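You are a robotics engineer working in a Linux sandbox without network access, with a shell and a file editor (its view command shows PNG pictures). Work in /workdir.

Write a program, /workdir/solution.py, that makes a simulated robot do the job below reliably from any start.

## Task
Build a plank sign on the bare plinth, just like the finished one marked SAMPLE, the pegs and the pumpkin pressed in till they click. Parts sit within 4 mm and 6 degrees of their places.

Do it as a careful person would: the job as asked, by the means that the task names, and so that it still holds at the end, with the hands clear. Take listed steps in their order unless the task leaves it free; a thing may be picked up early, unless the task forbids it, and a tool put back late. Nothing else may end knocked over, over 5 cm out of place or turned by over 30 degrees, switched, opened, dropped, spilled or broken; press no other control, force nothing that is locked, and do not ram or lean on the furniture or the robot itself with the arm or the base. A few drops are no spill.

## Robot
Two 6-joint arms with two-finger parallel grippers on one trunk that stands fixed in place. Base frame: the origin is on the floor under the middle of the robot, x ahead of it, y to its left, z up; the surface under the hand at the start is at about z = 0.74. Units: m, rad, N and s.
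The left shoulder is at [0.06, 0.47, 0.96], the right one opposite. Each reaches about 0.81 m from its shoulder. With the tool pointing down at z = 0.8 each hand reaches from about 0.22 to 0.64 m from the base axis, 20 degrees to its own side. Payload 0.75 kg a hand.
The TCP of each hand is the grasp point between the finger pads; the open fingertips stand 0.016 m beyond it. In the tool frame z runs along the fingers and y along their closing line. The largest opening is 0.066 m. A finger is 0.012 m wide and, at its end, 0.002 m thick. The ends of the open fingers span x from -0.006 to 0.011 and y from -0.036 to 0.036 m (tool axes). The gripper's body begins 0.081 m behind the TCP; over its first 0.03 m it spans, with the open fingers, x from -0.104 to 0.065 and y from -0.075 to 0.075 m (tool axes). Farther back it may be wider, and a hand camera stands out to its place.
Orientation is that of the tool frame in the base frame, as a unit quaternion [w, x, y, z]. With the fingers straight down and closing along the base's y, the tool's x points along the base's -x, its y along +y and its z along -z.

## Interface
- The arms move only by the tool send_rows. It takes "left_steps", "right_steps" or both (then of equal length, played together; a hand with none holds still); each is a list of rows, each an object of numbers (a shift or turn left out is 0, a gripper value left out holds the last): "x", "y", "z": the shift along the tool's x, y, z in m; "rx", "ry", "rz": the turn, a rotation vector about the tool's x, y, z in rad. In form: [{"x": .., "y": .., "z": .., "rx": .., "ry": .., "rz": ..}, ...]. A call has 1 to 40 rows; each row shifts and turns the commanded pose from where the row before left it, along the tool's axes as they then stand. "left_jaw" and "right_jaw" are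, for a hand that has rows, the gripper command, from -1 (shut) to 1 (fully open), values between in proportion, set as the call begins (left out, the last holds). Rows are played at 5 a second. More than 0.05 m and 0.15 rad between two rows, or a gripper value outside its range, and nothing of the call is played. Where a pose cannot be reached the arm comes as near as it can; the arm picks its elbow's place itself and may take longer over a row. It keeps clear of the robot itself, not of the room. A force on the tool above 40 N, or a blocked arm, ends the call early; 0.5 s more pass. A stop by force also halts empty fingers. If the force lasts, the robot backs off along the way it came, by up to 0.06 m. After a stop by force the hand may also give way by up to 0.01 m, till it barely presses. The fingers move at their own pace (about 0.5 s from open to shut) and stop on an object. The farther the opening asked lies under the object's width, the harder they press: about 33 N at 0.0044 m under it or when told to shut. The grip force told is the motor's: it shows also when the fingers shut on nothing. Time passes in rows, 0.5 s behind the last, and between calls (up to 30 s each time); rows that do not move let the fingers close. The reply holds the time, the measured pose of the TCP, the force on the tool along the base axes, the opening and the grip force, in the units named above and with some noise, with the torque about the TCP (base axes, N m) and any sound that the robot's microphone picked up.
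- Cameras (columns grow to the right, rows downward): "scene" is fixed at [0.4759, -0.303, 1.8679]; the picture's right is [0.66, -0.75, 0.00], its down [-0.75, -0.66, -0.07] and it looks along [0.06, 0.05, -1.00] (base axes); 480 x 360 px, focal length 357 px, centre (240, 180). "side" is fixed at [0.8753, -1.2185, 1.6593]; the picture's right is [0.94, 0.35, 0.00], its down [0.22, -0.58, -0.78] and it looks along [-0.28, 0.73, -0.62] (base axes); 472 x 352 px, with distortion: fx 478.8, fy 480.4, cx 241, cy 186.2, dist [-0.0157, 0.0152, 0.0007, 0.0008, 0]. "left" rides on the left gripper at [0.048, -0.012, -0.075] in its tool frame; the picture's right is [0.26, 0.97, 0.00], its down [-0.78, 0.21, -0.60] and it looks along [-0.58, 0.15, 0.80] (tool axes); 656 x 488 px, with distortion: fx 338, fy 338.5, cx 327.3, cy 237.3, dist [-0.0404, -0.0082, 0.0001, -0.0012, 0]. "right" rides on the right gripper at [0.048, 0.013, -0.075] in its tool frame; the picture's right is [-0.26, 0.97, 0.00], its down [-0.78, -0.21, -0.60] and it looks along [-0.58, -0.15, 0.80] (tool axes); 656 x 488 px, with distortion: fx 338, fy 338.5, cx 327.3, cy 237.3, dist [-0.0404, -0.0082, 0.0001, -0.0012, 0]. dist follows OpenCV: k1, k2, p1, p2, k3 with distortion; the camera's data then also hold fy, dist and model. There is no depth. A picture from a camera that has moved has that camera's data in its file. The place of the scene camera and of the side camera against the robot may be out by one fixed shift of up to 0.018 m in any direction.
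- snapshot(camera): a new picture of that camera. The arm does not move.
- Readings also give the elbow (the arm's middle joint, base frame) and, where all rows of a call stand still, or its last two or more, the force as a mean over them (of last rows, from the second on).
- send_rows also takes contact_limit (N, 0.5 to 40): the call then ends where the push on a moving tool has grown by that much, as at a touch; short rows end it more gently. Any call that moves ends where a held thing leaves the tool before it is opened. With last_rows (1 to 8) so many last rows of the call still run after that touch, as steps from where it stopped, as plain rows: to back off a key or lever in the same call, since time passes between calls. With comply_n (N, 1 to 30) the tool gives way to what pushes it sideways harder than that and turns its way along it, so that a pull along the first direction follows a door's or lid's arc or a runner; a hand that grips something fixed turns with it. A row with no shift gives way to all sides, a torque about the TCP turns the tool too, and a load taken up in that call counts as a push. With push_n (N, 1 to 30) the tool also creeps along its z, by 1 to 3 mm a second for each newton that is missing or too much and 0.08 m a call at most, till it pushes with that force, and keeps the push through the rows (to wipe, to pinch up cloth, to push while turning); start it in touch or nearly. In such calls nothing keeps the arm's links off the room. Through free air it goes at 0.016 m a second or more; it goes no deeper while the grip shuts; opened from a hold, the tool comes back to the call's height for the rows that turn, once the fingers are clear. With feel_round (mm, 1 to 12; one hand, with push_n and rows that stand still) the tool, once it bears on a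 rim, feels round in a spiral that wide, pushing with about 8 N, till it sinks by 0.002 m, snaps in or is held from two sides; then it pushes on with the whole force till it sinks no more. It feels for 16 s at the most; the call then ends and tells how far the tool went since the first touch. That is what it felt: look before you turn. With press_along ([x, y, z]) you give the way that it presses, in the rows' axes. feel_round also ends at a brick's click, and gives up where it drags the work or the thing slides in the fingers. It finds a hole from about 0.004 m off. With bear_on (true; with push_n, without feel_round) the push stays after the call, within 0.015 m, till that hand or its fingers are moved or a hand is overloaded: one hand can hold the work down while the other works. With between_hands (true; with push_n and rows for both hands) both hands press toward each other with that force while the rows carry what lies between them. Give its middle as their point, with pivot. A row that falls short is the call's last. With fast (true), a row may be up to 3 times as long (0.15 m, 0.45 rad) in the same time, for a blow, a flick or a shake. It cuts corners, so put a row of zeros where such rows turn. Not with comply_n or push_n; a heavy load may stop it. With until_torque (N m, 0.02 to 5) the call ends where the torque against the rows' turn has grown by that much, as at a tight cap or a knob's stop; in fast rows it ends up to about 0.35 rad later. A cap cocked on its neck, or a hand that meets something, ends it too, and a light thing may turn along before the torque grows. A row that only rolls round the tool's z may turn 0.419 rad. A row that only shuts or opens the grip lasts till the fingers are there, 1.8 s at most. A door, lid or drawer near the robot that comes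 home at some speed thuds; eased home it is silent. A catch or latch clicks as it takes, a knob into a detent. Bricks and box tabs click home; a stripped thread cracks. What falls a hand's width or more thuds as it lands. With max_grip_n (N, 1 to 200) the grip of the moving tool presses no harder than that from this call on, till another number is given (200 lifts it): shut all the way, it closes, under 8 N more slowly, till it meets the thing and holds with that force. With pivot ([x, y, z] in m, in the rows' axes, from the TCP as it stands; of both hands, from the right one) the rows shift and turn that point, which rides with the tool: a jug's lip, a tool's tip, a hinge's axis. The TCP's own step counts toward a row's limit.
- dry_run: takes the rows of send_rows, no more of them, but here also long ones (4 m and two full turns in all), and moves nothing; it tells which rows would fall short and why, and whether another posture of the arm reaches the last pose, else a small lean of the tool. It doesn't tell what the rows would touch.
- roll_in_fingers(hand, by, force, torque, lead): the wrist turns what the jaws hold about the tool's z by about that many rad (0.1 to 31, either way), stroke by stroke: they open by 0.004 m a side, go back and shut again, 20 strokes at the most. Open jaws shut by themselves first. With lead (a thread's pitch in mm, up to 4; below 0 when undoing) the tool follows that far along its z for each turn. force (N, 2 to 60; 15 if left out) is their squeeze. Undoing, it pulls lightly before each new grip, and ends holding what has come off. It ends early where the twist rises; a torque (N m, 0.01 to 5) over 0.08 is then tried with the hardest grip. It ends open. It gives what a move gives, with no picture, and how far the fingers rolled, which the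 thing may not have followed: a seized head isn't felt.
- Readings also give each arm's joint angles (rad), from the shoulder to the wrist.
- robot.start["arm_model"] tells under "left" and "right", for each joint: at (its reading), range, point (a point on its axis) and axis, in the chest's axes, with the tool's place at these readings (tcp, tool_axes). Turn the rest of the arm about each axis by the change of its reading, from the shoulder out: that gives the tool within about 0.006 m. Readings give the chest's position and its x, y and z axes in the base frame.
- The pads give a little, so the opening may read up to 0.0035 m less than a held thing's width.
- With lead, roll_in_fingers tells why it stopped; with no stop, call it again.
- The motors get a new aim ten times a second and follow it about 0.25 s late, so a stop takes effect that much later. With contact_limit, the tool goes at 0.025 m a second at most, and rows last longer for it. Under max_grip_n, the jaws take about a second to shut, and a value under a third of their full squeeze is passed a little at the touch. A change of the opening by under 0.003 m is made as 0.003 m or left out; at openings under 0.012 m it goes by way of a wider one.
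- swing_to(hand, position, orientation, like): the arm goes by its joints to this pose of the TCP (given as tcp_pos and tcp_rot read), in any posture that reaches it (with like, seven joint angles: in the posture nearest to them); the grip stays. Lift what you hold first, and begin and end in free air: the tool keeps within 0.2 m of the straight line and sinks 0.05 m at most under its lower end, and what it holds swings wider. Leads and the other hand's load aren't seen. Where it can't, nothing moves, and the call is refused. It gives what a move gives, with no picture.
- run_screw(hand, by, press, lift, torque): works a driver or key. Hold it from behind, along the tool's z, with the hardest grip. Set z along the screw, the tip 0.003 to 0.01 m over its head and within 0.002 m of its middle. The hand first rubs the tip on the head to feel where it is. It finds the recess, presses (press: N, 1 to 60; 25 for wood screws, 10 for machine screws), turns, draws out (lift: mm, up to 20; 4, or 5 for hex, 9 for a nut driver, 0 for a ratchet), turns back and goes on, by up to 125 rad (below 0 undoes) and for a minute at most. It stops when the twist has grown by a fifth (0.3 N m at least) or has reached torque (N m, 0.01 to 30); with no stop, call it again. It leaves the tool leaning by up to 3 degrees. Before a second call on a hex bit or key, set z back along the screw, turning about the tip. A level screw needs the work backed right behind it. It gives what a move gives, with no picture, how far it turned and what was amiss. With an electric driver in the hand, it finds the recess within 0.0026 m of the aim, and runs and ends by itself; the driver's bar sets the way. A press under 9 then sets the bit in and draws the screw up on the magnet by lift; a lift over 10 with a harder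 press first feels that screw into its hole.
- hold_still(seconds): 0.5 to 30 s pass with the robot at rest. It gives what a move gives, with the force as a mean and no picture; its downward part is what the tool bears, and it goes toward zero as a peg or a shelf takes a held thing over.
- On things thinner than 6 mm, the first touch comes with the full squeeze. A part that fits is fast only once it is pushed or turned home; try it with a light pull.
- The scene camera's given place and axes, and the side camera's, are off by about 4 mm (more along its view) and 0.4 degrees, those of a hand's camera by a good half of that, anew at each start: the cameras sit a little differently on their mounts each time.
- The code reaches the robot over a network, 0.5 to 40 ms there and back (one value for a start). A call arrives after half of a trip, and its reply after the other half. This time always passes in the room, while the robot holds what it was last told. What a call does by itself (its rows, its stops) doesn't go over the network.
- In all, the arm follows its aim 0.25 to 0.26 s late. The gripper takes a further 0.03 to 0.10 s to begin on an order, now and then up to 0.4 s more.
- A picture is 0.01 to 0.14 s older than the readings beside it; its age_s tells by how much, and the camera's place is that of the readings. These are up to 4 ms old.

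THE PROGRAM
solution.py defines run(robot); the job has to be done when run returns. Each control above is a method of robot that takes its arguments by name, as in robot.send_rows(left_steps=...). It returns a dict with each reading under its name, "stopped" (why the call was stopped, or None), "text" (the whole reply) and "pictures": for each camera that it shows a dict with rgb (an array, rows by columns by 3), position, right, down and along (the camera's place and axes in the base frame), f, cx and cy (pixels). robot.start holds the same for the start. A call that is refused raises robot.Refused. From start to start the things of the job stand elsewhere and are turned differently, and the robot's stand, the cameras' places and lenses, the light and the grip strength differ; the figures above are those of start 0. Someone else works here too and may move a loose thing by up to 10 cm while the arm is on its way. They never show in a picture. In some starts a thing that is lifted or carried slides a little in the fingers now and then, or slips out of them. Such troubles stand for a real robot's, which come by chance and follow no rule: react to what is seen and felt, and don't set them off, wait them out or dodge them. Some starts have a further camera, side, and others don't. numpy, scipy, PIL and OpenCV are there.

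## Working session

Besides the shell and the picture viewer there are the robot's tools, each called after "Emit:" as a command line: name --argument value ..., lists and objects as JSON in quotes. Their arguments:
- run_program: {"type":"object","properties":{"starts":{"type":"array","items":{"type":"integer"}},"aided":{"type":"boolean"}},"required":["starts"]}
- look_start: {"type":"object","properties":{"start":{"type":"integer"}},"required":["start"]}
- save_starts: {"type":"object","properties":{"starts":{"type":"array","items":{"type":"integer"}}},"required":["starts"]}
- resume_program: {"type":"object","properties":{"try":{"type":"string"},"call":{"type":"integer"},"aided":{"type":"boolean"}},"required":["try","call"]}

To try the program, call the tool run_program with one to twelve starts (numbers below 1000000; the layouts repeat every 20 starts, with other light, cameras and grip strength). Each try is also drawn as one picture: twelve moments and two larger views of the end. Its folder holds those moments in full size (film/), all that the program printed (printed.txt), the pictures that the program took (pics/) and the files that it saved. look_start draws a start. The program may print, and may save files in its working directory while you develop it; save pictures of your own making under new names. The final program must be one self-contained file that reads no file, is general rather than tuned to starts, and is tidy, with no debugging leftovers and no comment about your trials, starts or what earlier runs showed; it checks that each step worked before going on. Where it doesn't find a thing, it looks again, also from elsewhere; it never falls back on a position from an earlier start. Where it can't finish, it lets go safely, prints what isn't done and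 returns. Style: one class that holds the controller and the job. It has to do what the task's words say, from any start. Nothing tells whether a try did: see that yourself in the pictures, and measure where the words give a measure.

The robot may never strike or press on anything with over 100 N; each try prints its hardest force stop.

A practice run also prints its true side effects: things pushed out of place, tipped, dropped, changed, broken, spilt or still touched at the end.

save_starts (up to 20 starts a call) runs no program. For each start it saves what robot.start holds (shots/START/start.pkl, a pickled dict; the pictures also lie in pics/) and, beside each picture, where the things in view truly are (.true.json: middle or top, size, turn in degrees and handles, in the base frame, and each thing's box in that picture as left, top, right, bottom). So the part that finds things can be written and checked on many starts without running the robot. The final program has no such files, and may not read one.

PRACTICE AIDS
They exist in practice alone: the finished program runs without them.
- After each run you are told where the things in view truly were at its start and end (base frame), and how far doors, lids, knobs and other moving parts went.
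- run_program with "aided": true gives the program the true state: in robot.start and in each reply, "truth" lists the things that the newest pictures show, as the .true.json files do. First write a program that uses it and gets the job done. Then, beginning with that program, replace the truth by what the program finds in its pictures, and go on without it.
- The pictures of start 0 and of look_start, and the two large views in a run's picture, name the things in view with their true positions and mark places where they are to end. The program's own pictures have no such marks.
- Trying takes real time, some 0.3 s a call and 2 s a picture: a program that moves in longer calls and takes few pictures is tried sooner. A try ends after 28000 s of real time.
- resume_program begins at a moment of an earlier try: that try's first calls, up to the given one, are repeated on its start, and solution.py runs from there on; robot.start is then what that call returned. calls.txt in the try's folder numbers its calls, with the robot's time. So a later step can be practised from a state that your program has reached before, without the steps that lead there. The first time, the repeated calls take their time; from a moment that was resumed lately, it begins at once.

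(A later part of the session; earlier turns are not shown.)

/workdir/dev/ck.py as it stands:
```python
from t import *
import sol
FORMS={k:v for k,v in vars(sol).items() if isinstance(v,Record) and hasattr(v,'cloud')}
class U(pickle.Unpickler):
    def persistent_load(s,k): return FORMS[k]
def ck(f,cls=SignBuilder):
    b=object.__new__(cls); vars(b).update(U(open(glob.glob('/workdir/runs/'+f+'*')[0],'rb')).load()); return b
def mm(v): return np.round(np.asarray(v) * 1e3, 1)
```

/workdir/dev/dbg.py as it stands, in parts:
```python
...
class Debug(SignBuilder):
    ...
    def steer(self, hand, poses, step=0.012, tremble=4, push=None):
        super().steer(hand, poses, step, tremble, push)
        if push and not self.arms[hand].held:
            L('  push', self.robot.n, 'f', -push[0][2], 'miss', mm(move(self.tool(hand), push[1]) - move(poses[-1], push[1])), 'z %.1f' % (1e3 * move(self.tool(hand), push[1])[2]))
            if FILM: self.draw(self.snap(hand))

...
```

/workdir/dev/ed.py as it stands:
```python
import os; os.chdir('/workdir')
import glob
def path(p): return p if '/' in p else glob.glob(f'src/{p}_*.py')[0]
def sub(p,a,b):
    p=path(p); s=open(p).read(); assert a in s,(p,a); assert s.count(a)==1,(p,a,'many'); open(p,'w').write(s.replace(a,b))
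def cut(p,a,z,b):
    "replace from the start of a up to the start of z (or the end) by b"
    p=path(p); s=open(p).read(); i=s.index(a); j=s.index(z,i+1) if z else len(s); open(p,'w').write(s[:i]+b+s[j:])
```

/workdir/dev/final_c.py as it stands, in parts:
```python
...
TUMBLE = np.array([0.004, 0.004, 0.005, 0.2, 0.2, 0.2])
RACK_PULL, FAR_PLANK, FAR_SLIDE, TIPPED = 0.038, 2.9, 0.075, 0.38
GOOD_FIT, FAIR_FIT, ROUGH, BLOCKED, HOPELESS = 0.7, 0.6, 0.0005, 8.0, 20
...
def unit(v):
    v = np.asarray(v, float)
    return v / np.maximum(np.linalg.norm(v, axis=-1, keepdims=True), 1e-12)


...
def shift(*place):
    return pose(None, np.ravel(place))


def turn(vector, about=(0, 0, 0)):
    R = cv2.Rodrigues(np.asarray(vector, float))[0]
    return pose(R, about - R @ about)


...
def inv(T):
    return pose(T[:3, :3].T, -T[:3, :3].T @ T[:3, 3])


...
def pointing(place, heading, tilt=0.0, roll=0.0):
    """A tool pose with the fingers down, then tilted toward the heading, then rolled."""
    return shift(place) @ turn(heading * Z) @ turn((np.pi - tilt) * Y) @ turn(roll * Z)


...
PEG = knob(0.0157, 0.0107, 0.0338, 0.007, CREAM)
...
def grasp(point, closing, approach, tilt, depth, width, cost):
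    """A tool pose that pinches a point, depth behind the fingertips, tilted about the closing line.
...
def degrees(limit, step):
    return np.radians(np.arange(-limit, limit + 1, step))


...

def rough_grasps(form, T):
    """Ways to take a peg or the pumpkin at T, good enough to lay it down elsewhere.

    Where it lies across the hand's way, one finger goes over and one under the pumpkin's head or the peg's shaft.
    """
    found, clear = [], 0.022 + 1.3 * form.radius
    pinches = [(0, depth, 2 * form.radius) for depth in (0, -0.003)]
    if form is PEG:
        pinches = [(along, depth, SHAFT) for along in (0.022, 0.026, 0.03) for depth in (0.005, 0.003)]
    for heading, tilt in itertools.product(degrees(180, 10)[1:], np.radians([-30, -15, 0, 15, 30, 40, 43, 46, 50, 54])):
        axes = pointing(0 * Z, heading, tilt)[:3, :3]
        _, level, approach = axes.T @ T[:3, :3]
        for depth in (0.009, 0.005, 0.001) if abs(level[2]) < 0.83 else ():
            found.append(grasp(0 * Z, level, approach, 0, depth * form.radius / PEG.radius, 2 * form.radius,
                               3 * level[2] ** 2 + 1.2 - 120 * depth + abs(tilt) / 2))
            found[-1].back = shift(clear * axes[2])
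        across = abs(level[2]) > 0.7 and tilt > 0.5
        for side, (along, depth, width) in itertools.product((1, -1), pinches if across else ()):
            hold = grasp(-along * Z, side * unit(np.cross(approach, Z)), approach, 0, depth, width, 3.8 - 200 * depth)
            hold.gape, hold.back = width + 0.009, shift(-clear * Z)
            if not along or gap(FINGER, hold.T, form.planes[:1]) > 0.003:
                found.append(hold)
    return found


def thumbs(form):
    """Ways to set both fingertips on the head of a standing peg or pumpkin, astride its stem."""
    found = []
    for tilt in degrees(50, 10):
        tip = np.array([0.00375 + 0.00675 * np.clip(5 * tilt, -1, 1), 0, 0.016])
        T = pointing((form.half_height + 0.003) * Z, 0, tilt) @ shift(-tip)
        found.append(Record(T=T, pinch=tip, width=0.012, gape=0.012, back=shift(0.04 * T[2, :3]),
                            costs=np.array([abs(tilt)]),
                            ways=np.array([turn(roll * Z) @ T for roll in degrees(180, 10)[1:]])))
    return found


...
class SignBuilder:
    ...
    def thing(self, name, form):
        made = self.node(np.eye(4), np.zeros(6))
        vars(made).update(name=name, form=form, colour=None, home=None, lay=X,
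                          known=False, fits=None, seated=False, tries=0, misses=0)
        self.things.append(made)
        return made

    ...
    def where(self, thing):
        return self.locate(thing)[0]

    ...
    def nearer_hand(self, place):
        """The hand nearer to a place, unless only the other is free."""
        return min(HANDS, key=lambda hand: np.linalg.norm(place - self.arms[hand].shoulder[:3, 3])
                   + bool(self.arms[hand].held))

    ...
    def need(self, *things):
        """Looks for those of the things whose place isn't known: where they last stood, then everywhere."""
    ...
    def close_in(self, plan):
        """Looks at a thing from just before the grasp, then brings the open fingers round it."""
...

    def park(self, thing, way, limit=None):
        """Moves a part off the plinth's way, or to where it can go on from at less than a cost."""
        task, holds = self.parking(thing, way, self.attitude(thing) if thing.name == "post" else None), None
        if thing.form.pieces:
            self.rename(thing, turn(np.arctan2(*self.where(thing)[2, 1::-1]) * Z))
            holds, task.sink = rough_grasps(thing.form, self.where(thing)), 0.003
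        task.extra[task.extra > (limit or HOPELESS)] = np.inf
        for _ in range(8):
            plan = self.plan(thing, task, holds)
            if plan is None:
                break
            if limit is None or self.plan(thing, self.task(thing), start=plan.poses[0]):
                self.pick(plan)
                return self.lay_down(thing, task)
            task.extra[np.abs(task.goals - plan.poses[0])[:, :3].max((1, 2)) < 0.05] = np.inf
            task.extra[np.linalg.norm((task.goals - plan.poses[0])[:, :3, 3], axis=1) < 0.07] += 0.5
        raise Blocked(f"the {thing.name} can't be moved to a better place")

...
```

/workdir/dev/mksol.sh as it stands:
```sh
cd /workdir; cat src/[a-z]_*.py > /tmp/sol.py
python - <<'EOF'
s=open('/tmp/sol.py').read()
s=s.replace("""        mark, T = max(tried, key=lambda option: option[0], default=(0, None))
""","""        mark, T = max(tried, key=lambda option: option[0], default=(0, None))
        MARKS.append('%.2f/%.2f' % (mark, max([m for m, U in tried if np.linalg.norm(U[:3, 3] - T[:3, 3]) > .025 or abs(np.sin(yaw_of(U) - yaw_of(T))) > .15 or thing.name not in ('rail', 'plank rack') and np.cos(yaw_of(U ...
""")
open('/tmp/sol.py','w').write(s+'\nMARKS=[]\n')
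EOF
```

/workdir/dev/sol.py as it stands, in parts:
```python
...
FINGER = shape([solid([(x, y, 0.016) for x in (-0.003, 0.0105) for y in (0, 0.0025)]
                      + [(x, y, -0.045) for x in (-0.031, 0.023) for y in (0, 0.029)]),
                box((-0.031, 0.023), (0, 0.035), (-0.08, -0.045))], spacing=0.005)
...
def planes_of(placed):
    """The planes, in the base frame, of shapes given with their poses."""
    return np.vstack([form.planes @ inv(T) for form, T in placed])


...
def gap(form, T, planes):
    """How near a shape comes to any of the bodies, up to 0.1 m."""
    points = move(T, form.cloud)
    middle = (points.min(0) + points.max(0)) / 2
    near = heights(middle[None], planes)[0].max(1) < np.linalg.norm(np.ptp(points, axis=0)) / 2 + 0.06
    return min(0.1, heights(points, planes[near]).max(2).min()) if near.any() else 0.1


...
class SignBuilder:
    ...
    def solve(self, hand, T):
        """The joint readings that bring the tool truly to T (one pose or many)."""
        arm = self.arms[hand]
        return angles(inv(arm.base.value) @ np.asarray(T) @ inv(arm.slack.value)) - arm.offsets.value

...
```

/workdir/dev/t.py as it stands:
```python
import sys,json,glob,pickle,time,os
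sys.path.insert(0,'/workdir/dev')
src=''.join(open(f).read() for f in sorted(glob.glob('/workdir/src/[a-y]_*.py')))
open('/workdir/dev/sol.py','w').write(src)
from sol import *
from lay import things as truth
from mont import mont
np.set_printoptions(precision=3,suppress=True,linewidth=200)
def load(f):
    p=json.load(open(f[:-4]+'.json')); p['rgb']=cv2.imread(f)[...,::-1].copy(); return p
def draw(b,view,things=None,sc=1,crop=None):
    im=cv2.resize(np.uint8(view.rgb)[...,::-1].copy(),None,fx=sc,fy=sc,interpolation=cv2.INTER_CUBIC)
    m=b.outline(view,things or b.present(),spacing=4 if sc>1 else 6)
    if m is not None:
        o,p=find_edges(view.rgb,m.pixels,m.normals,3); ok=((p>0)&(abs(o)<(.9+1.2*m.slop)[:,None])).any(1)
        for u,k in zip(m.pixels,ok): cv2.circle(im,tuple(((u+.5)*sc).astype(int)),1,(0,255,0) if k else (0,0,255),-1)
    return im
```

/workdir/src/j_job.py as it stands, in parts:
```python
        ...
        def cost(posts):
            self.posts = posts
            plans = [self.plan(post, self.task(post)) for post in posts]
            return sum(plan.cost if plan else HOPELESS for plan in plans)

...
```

View /workdir/dev/a.png

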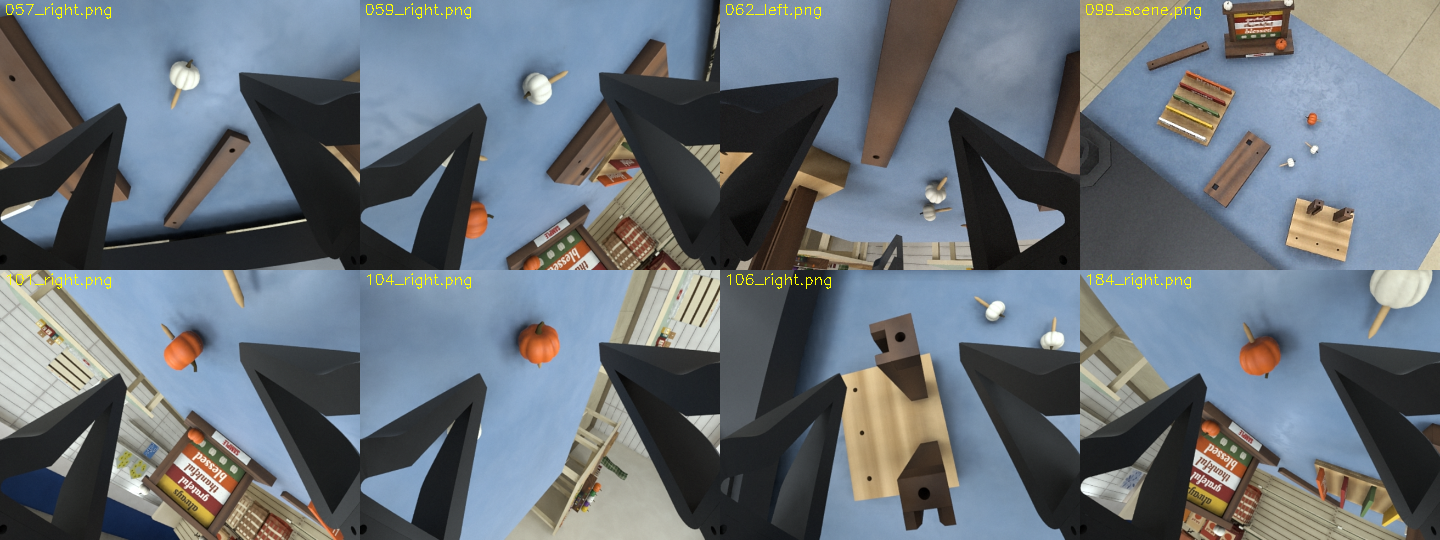

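```bash
cd /workdir; cp -r src src_ctx14_c; cd dev; cat > e_.py <<'EOF'
from ed import *
cut('b', 'def rough_grasps(form, T):', 'def thumbs(form):', '''def rough_grasps(form, T):
    """Ways to take a peg or the pumpkin at T, good enough to lay it down elsewhere."""
    found = []
    for heading, tilt in itertools.product(degrees(180, 10)[1:], np.radians([-30, -15, 0, 15, 30, 40, 46, 50, 54])):
        axes = pointing(0 * Z, heading, tilt)[:3, :3]
        _, level, approach = axes.T @ T[:3, :3]
        for depth in (0.009, 0.005, 0.001) if abs(level[2]) < 0.83 else ():
            found.append(grasp(0 * Z, level, approach, 0, depth * form.radius / PEG.radius, 2 * form.radius,
                               3 * level[2] ** 2 + 1.2 - 120 * depth + abs(tilt) / 2))
            found[-1].back = shift((0.022 + 1.3 * form.radius) * axes[2])
    return found


def rakes(form, T, heading):
    """Ways to lay the fingers on a peg or the pumpkin at T, their tips some way beyond its top."""
    found, tip = [], np.array([0.011, 0, 0.016])
    for tilt, beyond in itertools.product(np.radians([40, 45, 50, 55]), (0, 0.3, 0.6, 0.9)):
        over = turn(heading * Z)[:3, :3] @ (beyond, 0, 1 - 0.35 * beyond) * form.radius + 0.002 * Z
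        tool = pointing(T[:3, 3] + over, heading, tilt) @ shift(-tip)
        found.append(Record(T=inv(T) @ tool, pinch=tip, width=0.012, gape=0.012, back=shift(0.04 * tool[2, :3]),
                            ways=(inv(T) @ tool)[None], costs=np.array([5 * (1 - beyond) ** 2]),
                            stroke=(2 * beyond + 0.4) * form.radius))
    return found


''')
sub('a', "RACK_PULL, FAR_PLANK, FAR_SLIDE, TIPPED = 0.038, 2.9, 0.075, 0.38", "RACK_PULL, FAR_PLANK, FAR_KNOB, FAR_SLIDE, TIPPED = 0.038, 2.9, 0.695, 0.075, 0.38")
sub('i', '''    def park(self, thing, way, limit=None):
        """Moves a part off the plinth's way, or to where it can go on from at less than a cost."""
''', '''    def rake(self, thing):
        """Rolls a peg or the pumpkin that lies at the end of the arms' reach closer, with the fingers laid on it."""
        for _ in range(4):
            T = self.where(thing)
            out = (T - self.arms[self.nearer_hand(T[:3, 3])].shoulder)[:3, 3] * (1, 1, 0)
            task = Record(goals=shift(-0.04 * unit(out)) @ T[None], rise=0, sink=0.005, extra=0.0)
            plan = np.linalg.norm(out) > FAR_KNOB and self.plan(thing, task, rakes(thing.form, T, np.arctan2(*out[1::-1])))
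            if not plan:
                return
            hand, hold, start = plan.hand, plan.hold, self.close_in(plan)
            end = shift(hold.stroke * (0.13 * Z - unit(out))) @ start
            self.steer(hand, [shift(0, 0, -0.002) @ start], tremble=8, push=(-2 * Z, hold.pinch))
            self.steer(hand, [end], 0.004, 0, (-2 * Z, hold.pinch))
            self.steer(hand, [self.tool(hand) @ hold.back], 0.008)
            thing.known, thing.home = False, None
            self.need(thing)

    def park(self, thing, way, limit=None):
        """Moves a part off the plinth's way, or to where it can go on from at less than a cost."""
        if thing.form.pieces:
            self.rake(thing)
''')
EOF
python3 e_.py; cd ..; sh dev/mksol.sh; cat dev/t23.py | head -30; sed -n 104,128p dev/dbg.py
```

```text
from ck import *
import sol,os
for pat,name in (('052_start148/ck_*mount_peg*','peg'),('063_start236/ck_*mount_peg*','peg'),('063_start247/ck_*mount_pumpkin*','pumpkin'),('055_start196/ck_*mount_peg*','peg'),('052_start147/ck_*mount_pumpkin*','pumpkin'),('057_start207/ck_*mount_pumpkin*','pumpkin')):
  for f in sorted(glob.glob('/workdir/runs/'+pat))[:2]:
    f=os.path.relpath(f,'/workdir/runs')[:-4]
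    b=ck(f); t=max([x for x in b.things if x.name==name],key=lambda x:b.where(x)[0,3])
    if 0:
        for p in b.pegs: p.known=False
    b.rename(t, turn(np.arctan2(*b.where(t)[2, 1::-1]) * Z)); T=b.where(t)
    holds=rough_grasps(t.form,T)
    task=b.parking(t,[b.where(b.plinth)],sink=.003)
    p=b.plan(t,task,holds); print(f,T[:3,3],T[:3,2],len(holds),sum(h.width==SHAFT for h in holds))
    if p:
        W=T@p.way; q=b.solve(p.hand,W); print('  ',p.hand,'cost %.1f'%p.cost,'w',p.hold.width,'at',mm(move(p.hold.T,p.hold.pinch)),'pinch',mm(p.hold.pinch),'z',W[:3,2],'q',q,'to',p.poses[0][:3,3])
    else:
        planes=b.obstacles(but=[t]); own=planes_of([(t.form,T)])
        for kind in (0,):
          r=sorted([(float(b.effort('right',h,T@h.ways,.055)[0]),k) for k,h in enumerate(holds) if (h.width==SHAFT)==kind])[:3]
          for e,k in r:
            h=holds[k]; W=T@h.T; q=b.solve('right',W)
            if e<99: print('     eff %.1f'%e,h.width,mm(move(h.T,h.pinch)[2]),mm(h.pinch[2]),'tilt %.0f'%np.degrees(np.arccos(-W[2,2])),q,[round(float(mm(gap(*l,planes))),1) for l in b.limbs('right',q,h.gape)[:4]],b.fits_in('right',h,W,.055,planes,own))
    def steer(self, hand, poses, step=0.012, tremble=4, push=None):
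        super().steer(hand, poses, step, tremble, push)
        if push and not self.arms[hand].held:
            L('  push', self.robot.n, 'f', -push[0][2], 'miss', mm(move(self.tool(hand), push[1]) - move(poses[-1], push[1])), 'z %.1f' % (1e3 * move(self.tool(hand), push[1])[2]))
            if FILM: self.draw(self.snap(hand))

    def jaws(self, hand, width):
        super().jaws(hand, width)
        if width == 0: L('  shut', self.robot.n, 'w %.1f' % (self.arms[hand].width * 1e3), 'grip', self.reading[hand + '_gripper_force'])

    def watch(self, thing, partners, points, goal, within):
        before = thing.value
        try: super().watch(thing, partners, points, goal, within)
        finally: L('  watch', self.robot.n, 'in hand', err(before, thing.value), 'scatter', [float(mm(self.scatter(self.drift(thing, p, x)[:2]))) for p, x in zip(partners, points)])

    def take_hold(self, plan):
        h = plan.hold
        L('  hold', plan.hand, 'cost %.1f' % getattr(plan, 'cost', 0), 'at', mm(move(h.T, h.pinch)), 'z', np.round(h.T[:3, 2], 2), 'y', np.round(h.T[:3, 1], 2), 'skew %.0f' % np.degrees(np.arcsin(abs((self.where(plan.thing) @ plan.way)[2, 1]))))
        super().take_hold(plan)
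        if FILM: self.draw(self.snap(plan.hand))

    def mount(self, thing):
        L('> mount', thing.name, '@%d t=%.0f' % (self.robot.n, self.robot.t)); self.save('mount_' + thing.name)
        super().mount(thing)
        self.true_sign([thing])
```

```bash
cd /workdir/dev; cat > t32.py <<'EOF'
from ck import *
import sol,os
for pat,name in (('052_start148/ck_*mount_peg*','peg'),('063_start236/ck_*mount_peg*','peg'),('063_start247/ck_*mount_pumpkin*','pumpkin'),('070_start267/ck_*mount_pumpkin*','pumpkin')):
  for f in sorted(glob.glob('/workdir/runs/'+pat))[:1]:
   f=os.path.relpath(f,'/workdir/runs')[:-4]
   for more in (0,0.015,0.03,0.04):
    b=ck(f); t=max([x for x in b.things if x.name==name],key=lambda x:b.where(x)[0,3])
    T=b.where(t); out=(T-b.arms['right'].shoulder)[:3,3]*(1,1,0); t.value=T=shift(more*unit(out))@T
    task = Record(goals=shift(-0.04 * unit(out)) @ T[None], rise=0, sink=0.005, extra=0.0)
    p=b.plan(t,task,rakes(t.form,T,np.arctan2(*out[1::-1])))
    s=''
    if p:
        W=T@p.way; q=b.solve(p.hand,W); s=('cost %.1f stroke %.0f tilt %.0f'%(p.cost,p.hold.stroke*1e3,np.degrees(np.arccos(-W[2,2]))),q[:3],'finger gap',mm(gap(FINGER,W@shift(0,.006,0),planes_of([(t.form,T)]))))
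    print(f,name,'dist %.3f'%(np.linalg.norm(out)+more),*s)
EOF
python3 t32.py
```

```text
052_start148/ck_296_mount_peg peg dist 0.692 cost 3.1 stroke 35 tilt 40 [0.318 1.145 0.724] finger gap 3.9
052_start148/ck_296_mount_peg peg dist 0.707 cost 4.2 stroke 35 tilt 45 [0.318 1.172 0.711] finger gap 3.9
052_start148/ck_296_mount_peg peg dist 0.722 cost 9.0 stroke 6 tilt 45 [0.318 1.167 0.702] finger gap 2.8
052_start148/ck_296_mount_peg peg dist 0.732
063_start236/ck_309_mount_peg peg dist 0.736 cost 10.6 stroke 6 tilt 45 [0.508 1.198 0.645] finger gap 2.4
063_start236/ck_309_mount_peg peg dist 0.751
063_start236/ck_309_mount_peg peg dist 0.766
063_start236/ck_309_mount_peg peg dist 0.776
063_start247/ck_077_mount_pumpkin pumpkin dist 0.730
063_start247/ck_077_mount_pumpkin pumpkin dist 0.745
063_start247/ck_077_mount_pumpkin pumpkin dist 0.760
063_start247/ck_077_mount_pumpkin pumpkin dist 0.770
070_start267/ck_072_mount_pumpkin pumpkin dist 0.731
070_start267/ck_072_mount_pumpkin pumpkin dist 0.746
070_start267/ck_072_mount_pumpkin pumpkin dist 0.761
070_start267/ck_072_mount_pumpkin pumpkin dist 0.771
```

```bash
cd /workdir && cmp solution.py dev/final_c.py && wc -l solution.py && ls src src_ctx14_c && diff -r src src_ctx14_c; cat dev/t32.py
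```

```text
2467 solution.py
src:
a_geometry.py
b_shapes.py
c_pictures.py
d_state.py
e_seeing.py
f_moving.py
g_survey.py
h_planning.py
i_handling.py
j_job.py
z_run.py

src_ctx14_c:
a_geometry.py
b_shapes.py
c_pictures.py
d_state.py
e_seeing.py
f_moving.py
g_survey.py
h_planning.py
i_handling.py
j_job.py
z_run.py
diff -r src/a_geometry.py src_ctx14_c/a_geometry.py
32c32
< RACK_PULL, FAR_PLANK, FAR_KNOB, FAR_SLIDE, TIPPED = 0.038, 2.9, 0.695, 0.075, 0.38
---
> RACK_PULL, FAR_PLANK, FAR_SLIDE, TIPPED = 0.038, 2.9, 0.075, 0.38
diff -r src/b_shapes.py src_ctx14_c/b_shapes.py
254,256c254,262
<     """Ways to take a peg or the pumpkin at T, good enough to lay it down elsewhere."""
<     found = []
<     for heading, tilt in itertools.product(degrees(180, 10)[1:], np.radians([-30, -15, 0, 15, 30, 40, 46, 50, 54])):
---
>     """Ways to take a peg or the pumpkin at T, good enough to lay it down elsewhere.
> 
>     Where it lies across the hand's way, one finger goes over and one under the pumpkin's head or the peg's shaft.
>     """
>     found, clear = [], 0.022 + 1.3 * form.radius
>     pinches = [(0, depth, 2 * form.radius) for depth in (0, -0.003)]
>     if form is PEG:
>         pinches = [(along, depth, SHAFT) for along in (0.022, 0.026, 0.03) for depth in (0.005, 0.003)]
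>     for heading, tilt in itertools.product(degrees(180, 10)[1:], np.radians([-30, -15, 0, 15, 30, 40, 43, 46, 50, 54])):
262,274c268,274
<             found[-1].back = shift((0.022 + 1.3 * form.radius) * axes[2])
<     return found
< 
< 
< def rakes(form, T, heading):
<     """Ways to lay the fingers on a peg or the pumpkin at T, their tips some way beyond its top."""
<     found, tip = [], np.array([0.011, 0, 0.016])
<     for tilt, beyond in itertools.product(np.radians([40, 45, 50, 55]), (0, 0.3, 0.6, 0.9)):
<         over = turn(heading * Z)[:3, :3] @ (beyond, 0, 1 - 0.35 * beyond) * form.radius + 0.002 * Z
<         tool = pointing(T[:3, 3] + over, heading, tilt) @ shift(-tip)
<         found.append(Record(T=inv(T) @ tool, pinch=tip, width=0.012, gape=0.012, back=shift(0.04 * tool[2, :3]),
<                             ways=(inv(T) @ tool)[None], costs=np.array([5 * (1 - beyond) ** 2]),
<                             stroke=(2 * beyond + 0.4) * form.radius))
---
>             found[-1].back = shift(clear * axes[2])
>         across = abs(level[2]) > 0.7 and tilt > 0.5
>         for side, (along, depth, width) in itertools.product((1, -1), pinches if across else ()):
>             hold = grasp(-along * Z, side * unit(np.cross(approach, Z)), approach, 0, depth, width, 3.8 - 200 * depth)
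>             hold.gape, hold.back = width + 0.009, shift(-clear * Z)
>             if not along or gap(FINGER, hold.T, form.planes[:1]) > 0.003:
>                 found.append(hold)
diff -r src/i_handling.py src_ctx14_c/i_handling.py
132,148d131
<     def rake(self, thing):
<         """Rolls a peg or the pumpkin that lies at the end of the arms' reach closer, with the fingers laid on it."""
<         for _ in range(4):
<             T = self.where(thing)
<             out = (T - self.arms[self.nearer_hand(T[:3, 3])].shoulder)[:3, 3] * (1, 1, 0)
<             task = Record(goals=shift(-0.04 * unit(out)) @ T[None], rise=0, sink=0.005, extra=0.0)
<             plan = np.linalg.norm(out) > FAR_KNOB and self.plan(thing, task, rakes(thing.form, T, np.arctan2(*out[1::-1])))
<             if not plan:
<                 return
<             hand, hold, start = plan.hand, plan.hold, self.close_in(plan)
<             end = shift(hold.stroke * (0.13 * Z - unit(out))) @ start
<             self.steer(hand, [shift(0, 0, -0.002) @ start], tremble=8, push=(-2 * Z, hold.pinch))
<             self.steer(hand, [end], 0.004, 0, (-2 * Z, hold.pinch))
<             self.steer(hand, [self.tool(hand) @ hold.back], 0.008)
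<             thing.known, thing.home = False, None
<             self.need(thing)
< 
151,152d133
<         if thing.form.pieces:
<             self.rake(thing)
from ck import *
import sol,os
for pat,name in (('052_start148/ck_*mount_peg*','peg'),('063_start236/ck_*mount_peg*','peg'),('063_start247/ck_*mount_pumpkin*','pumpkin'),('070_start267/ck_*mount_pumpkin*','pumpkin')):
  for f in sorted(glob.glob('/workdir/runs/'+pat))[:1]:
   f=os.path.relpath(f,'/workdir/runs')[:-4]
   for more in (0,0.015,0.03,0.04):
    b=ck(f); t=max([x for x in b.things if x.name==name],key=lambda x:b.where(x)[0,3])
    T=b.where(t); out=(T-b.arms['right'].shoulder)[:3,3]*(1,1,0); t.value=T=shift(more*unit(out))@T
    task = Record(goals=shift(-0.04 * unit(out)) @ T[None], rise=0, sink=0.005, extra=0.0)
    p=b.plan(t,task,rakes(t.form,T,np.arctan2(*out[1::-1])))
    s=''
    if p:
        W=T@p.way; q=b.solve(p.hand,W); s=('cost %.1f stroke %.0f tilt %.0f'%(p.cost,p.hold.stroke*1e3,np.degrees(np.arccos(-W[2,2]))),q[:3],'finger gap',mm(gap(FINGER,W@shift(0,.006,0),planes_of([(t.form,T)]))))
    print(f,name,'dist %.3f'%(np.linalg.norm(out)+more),*s)
```

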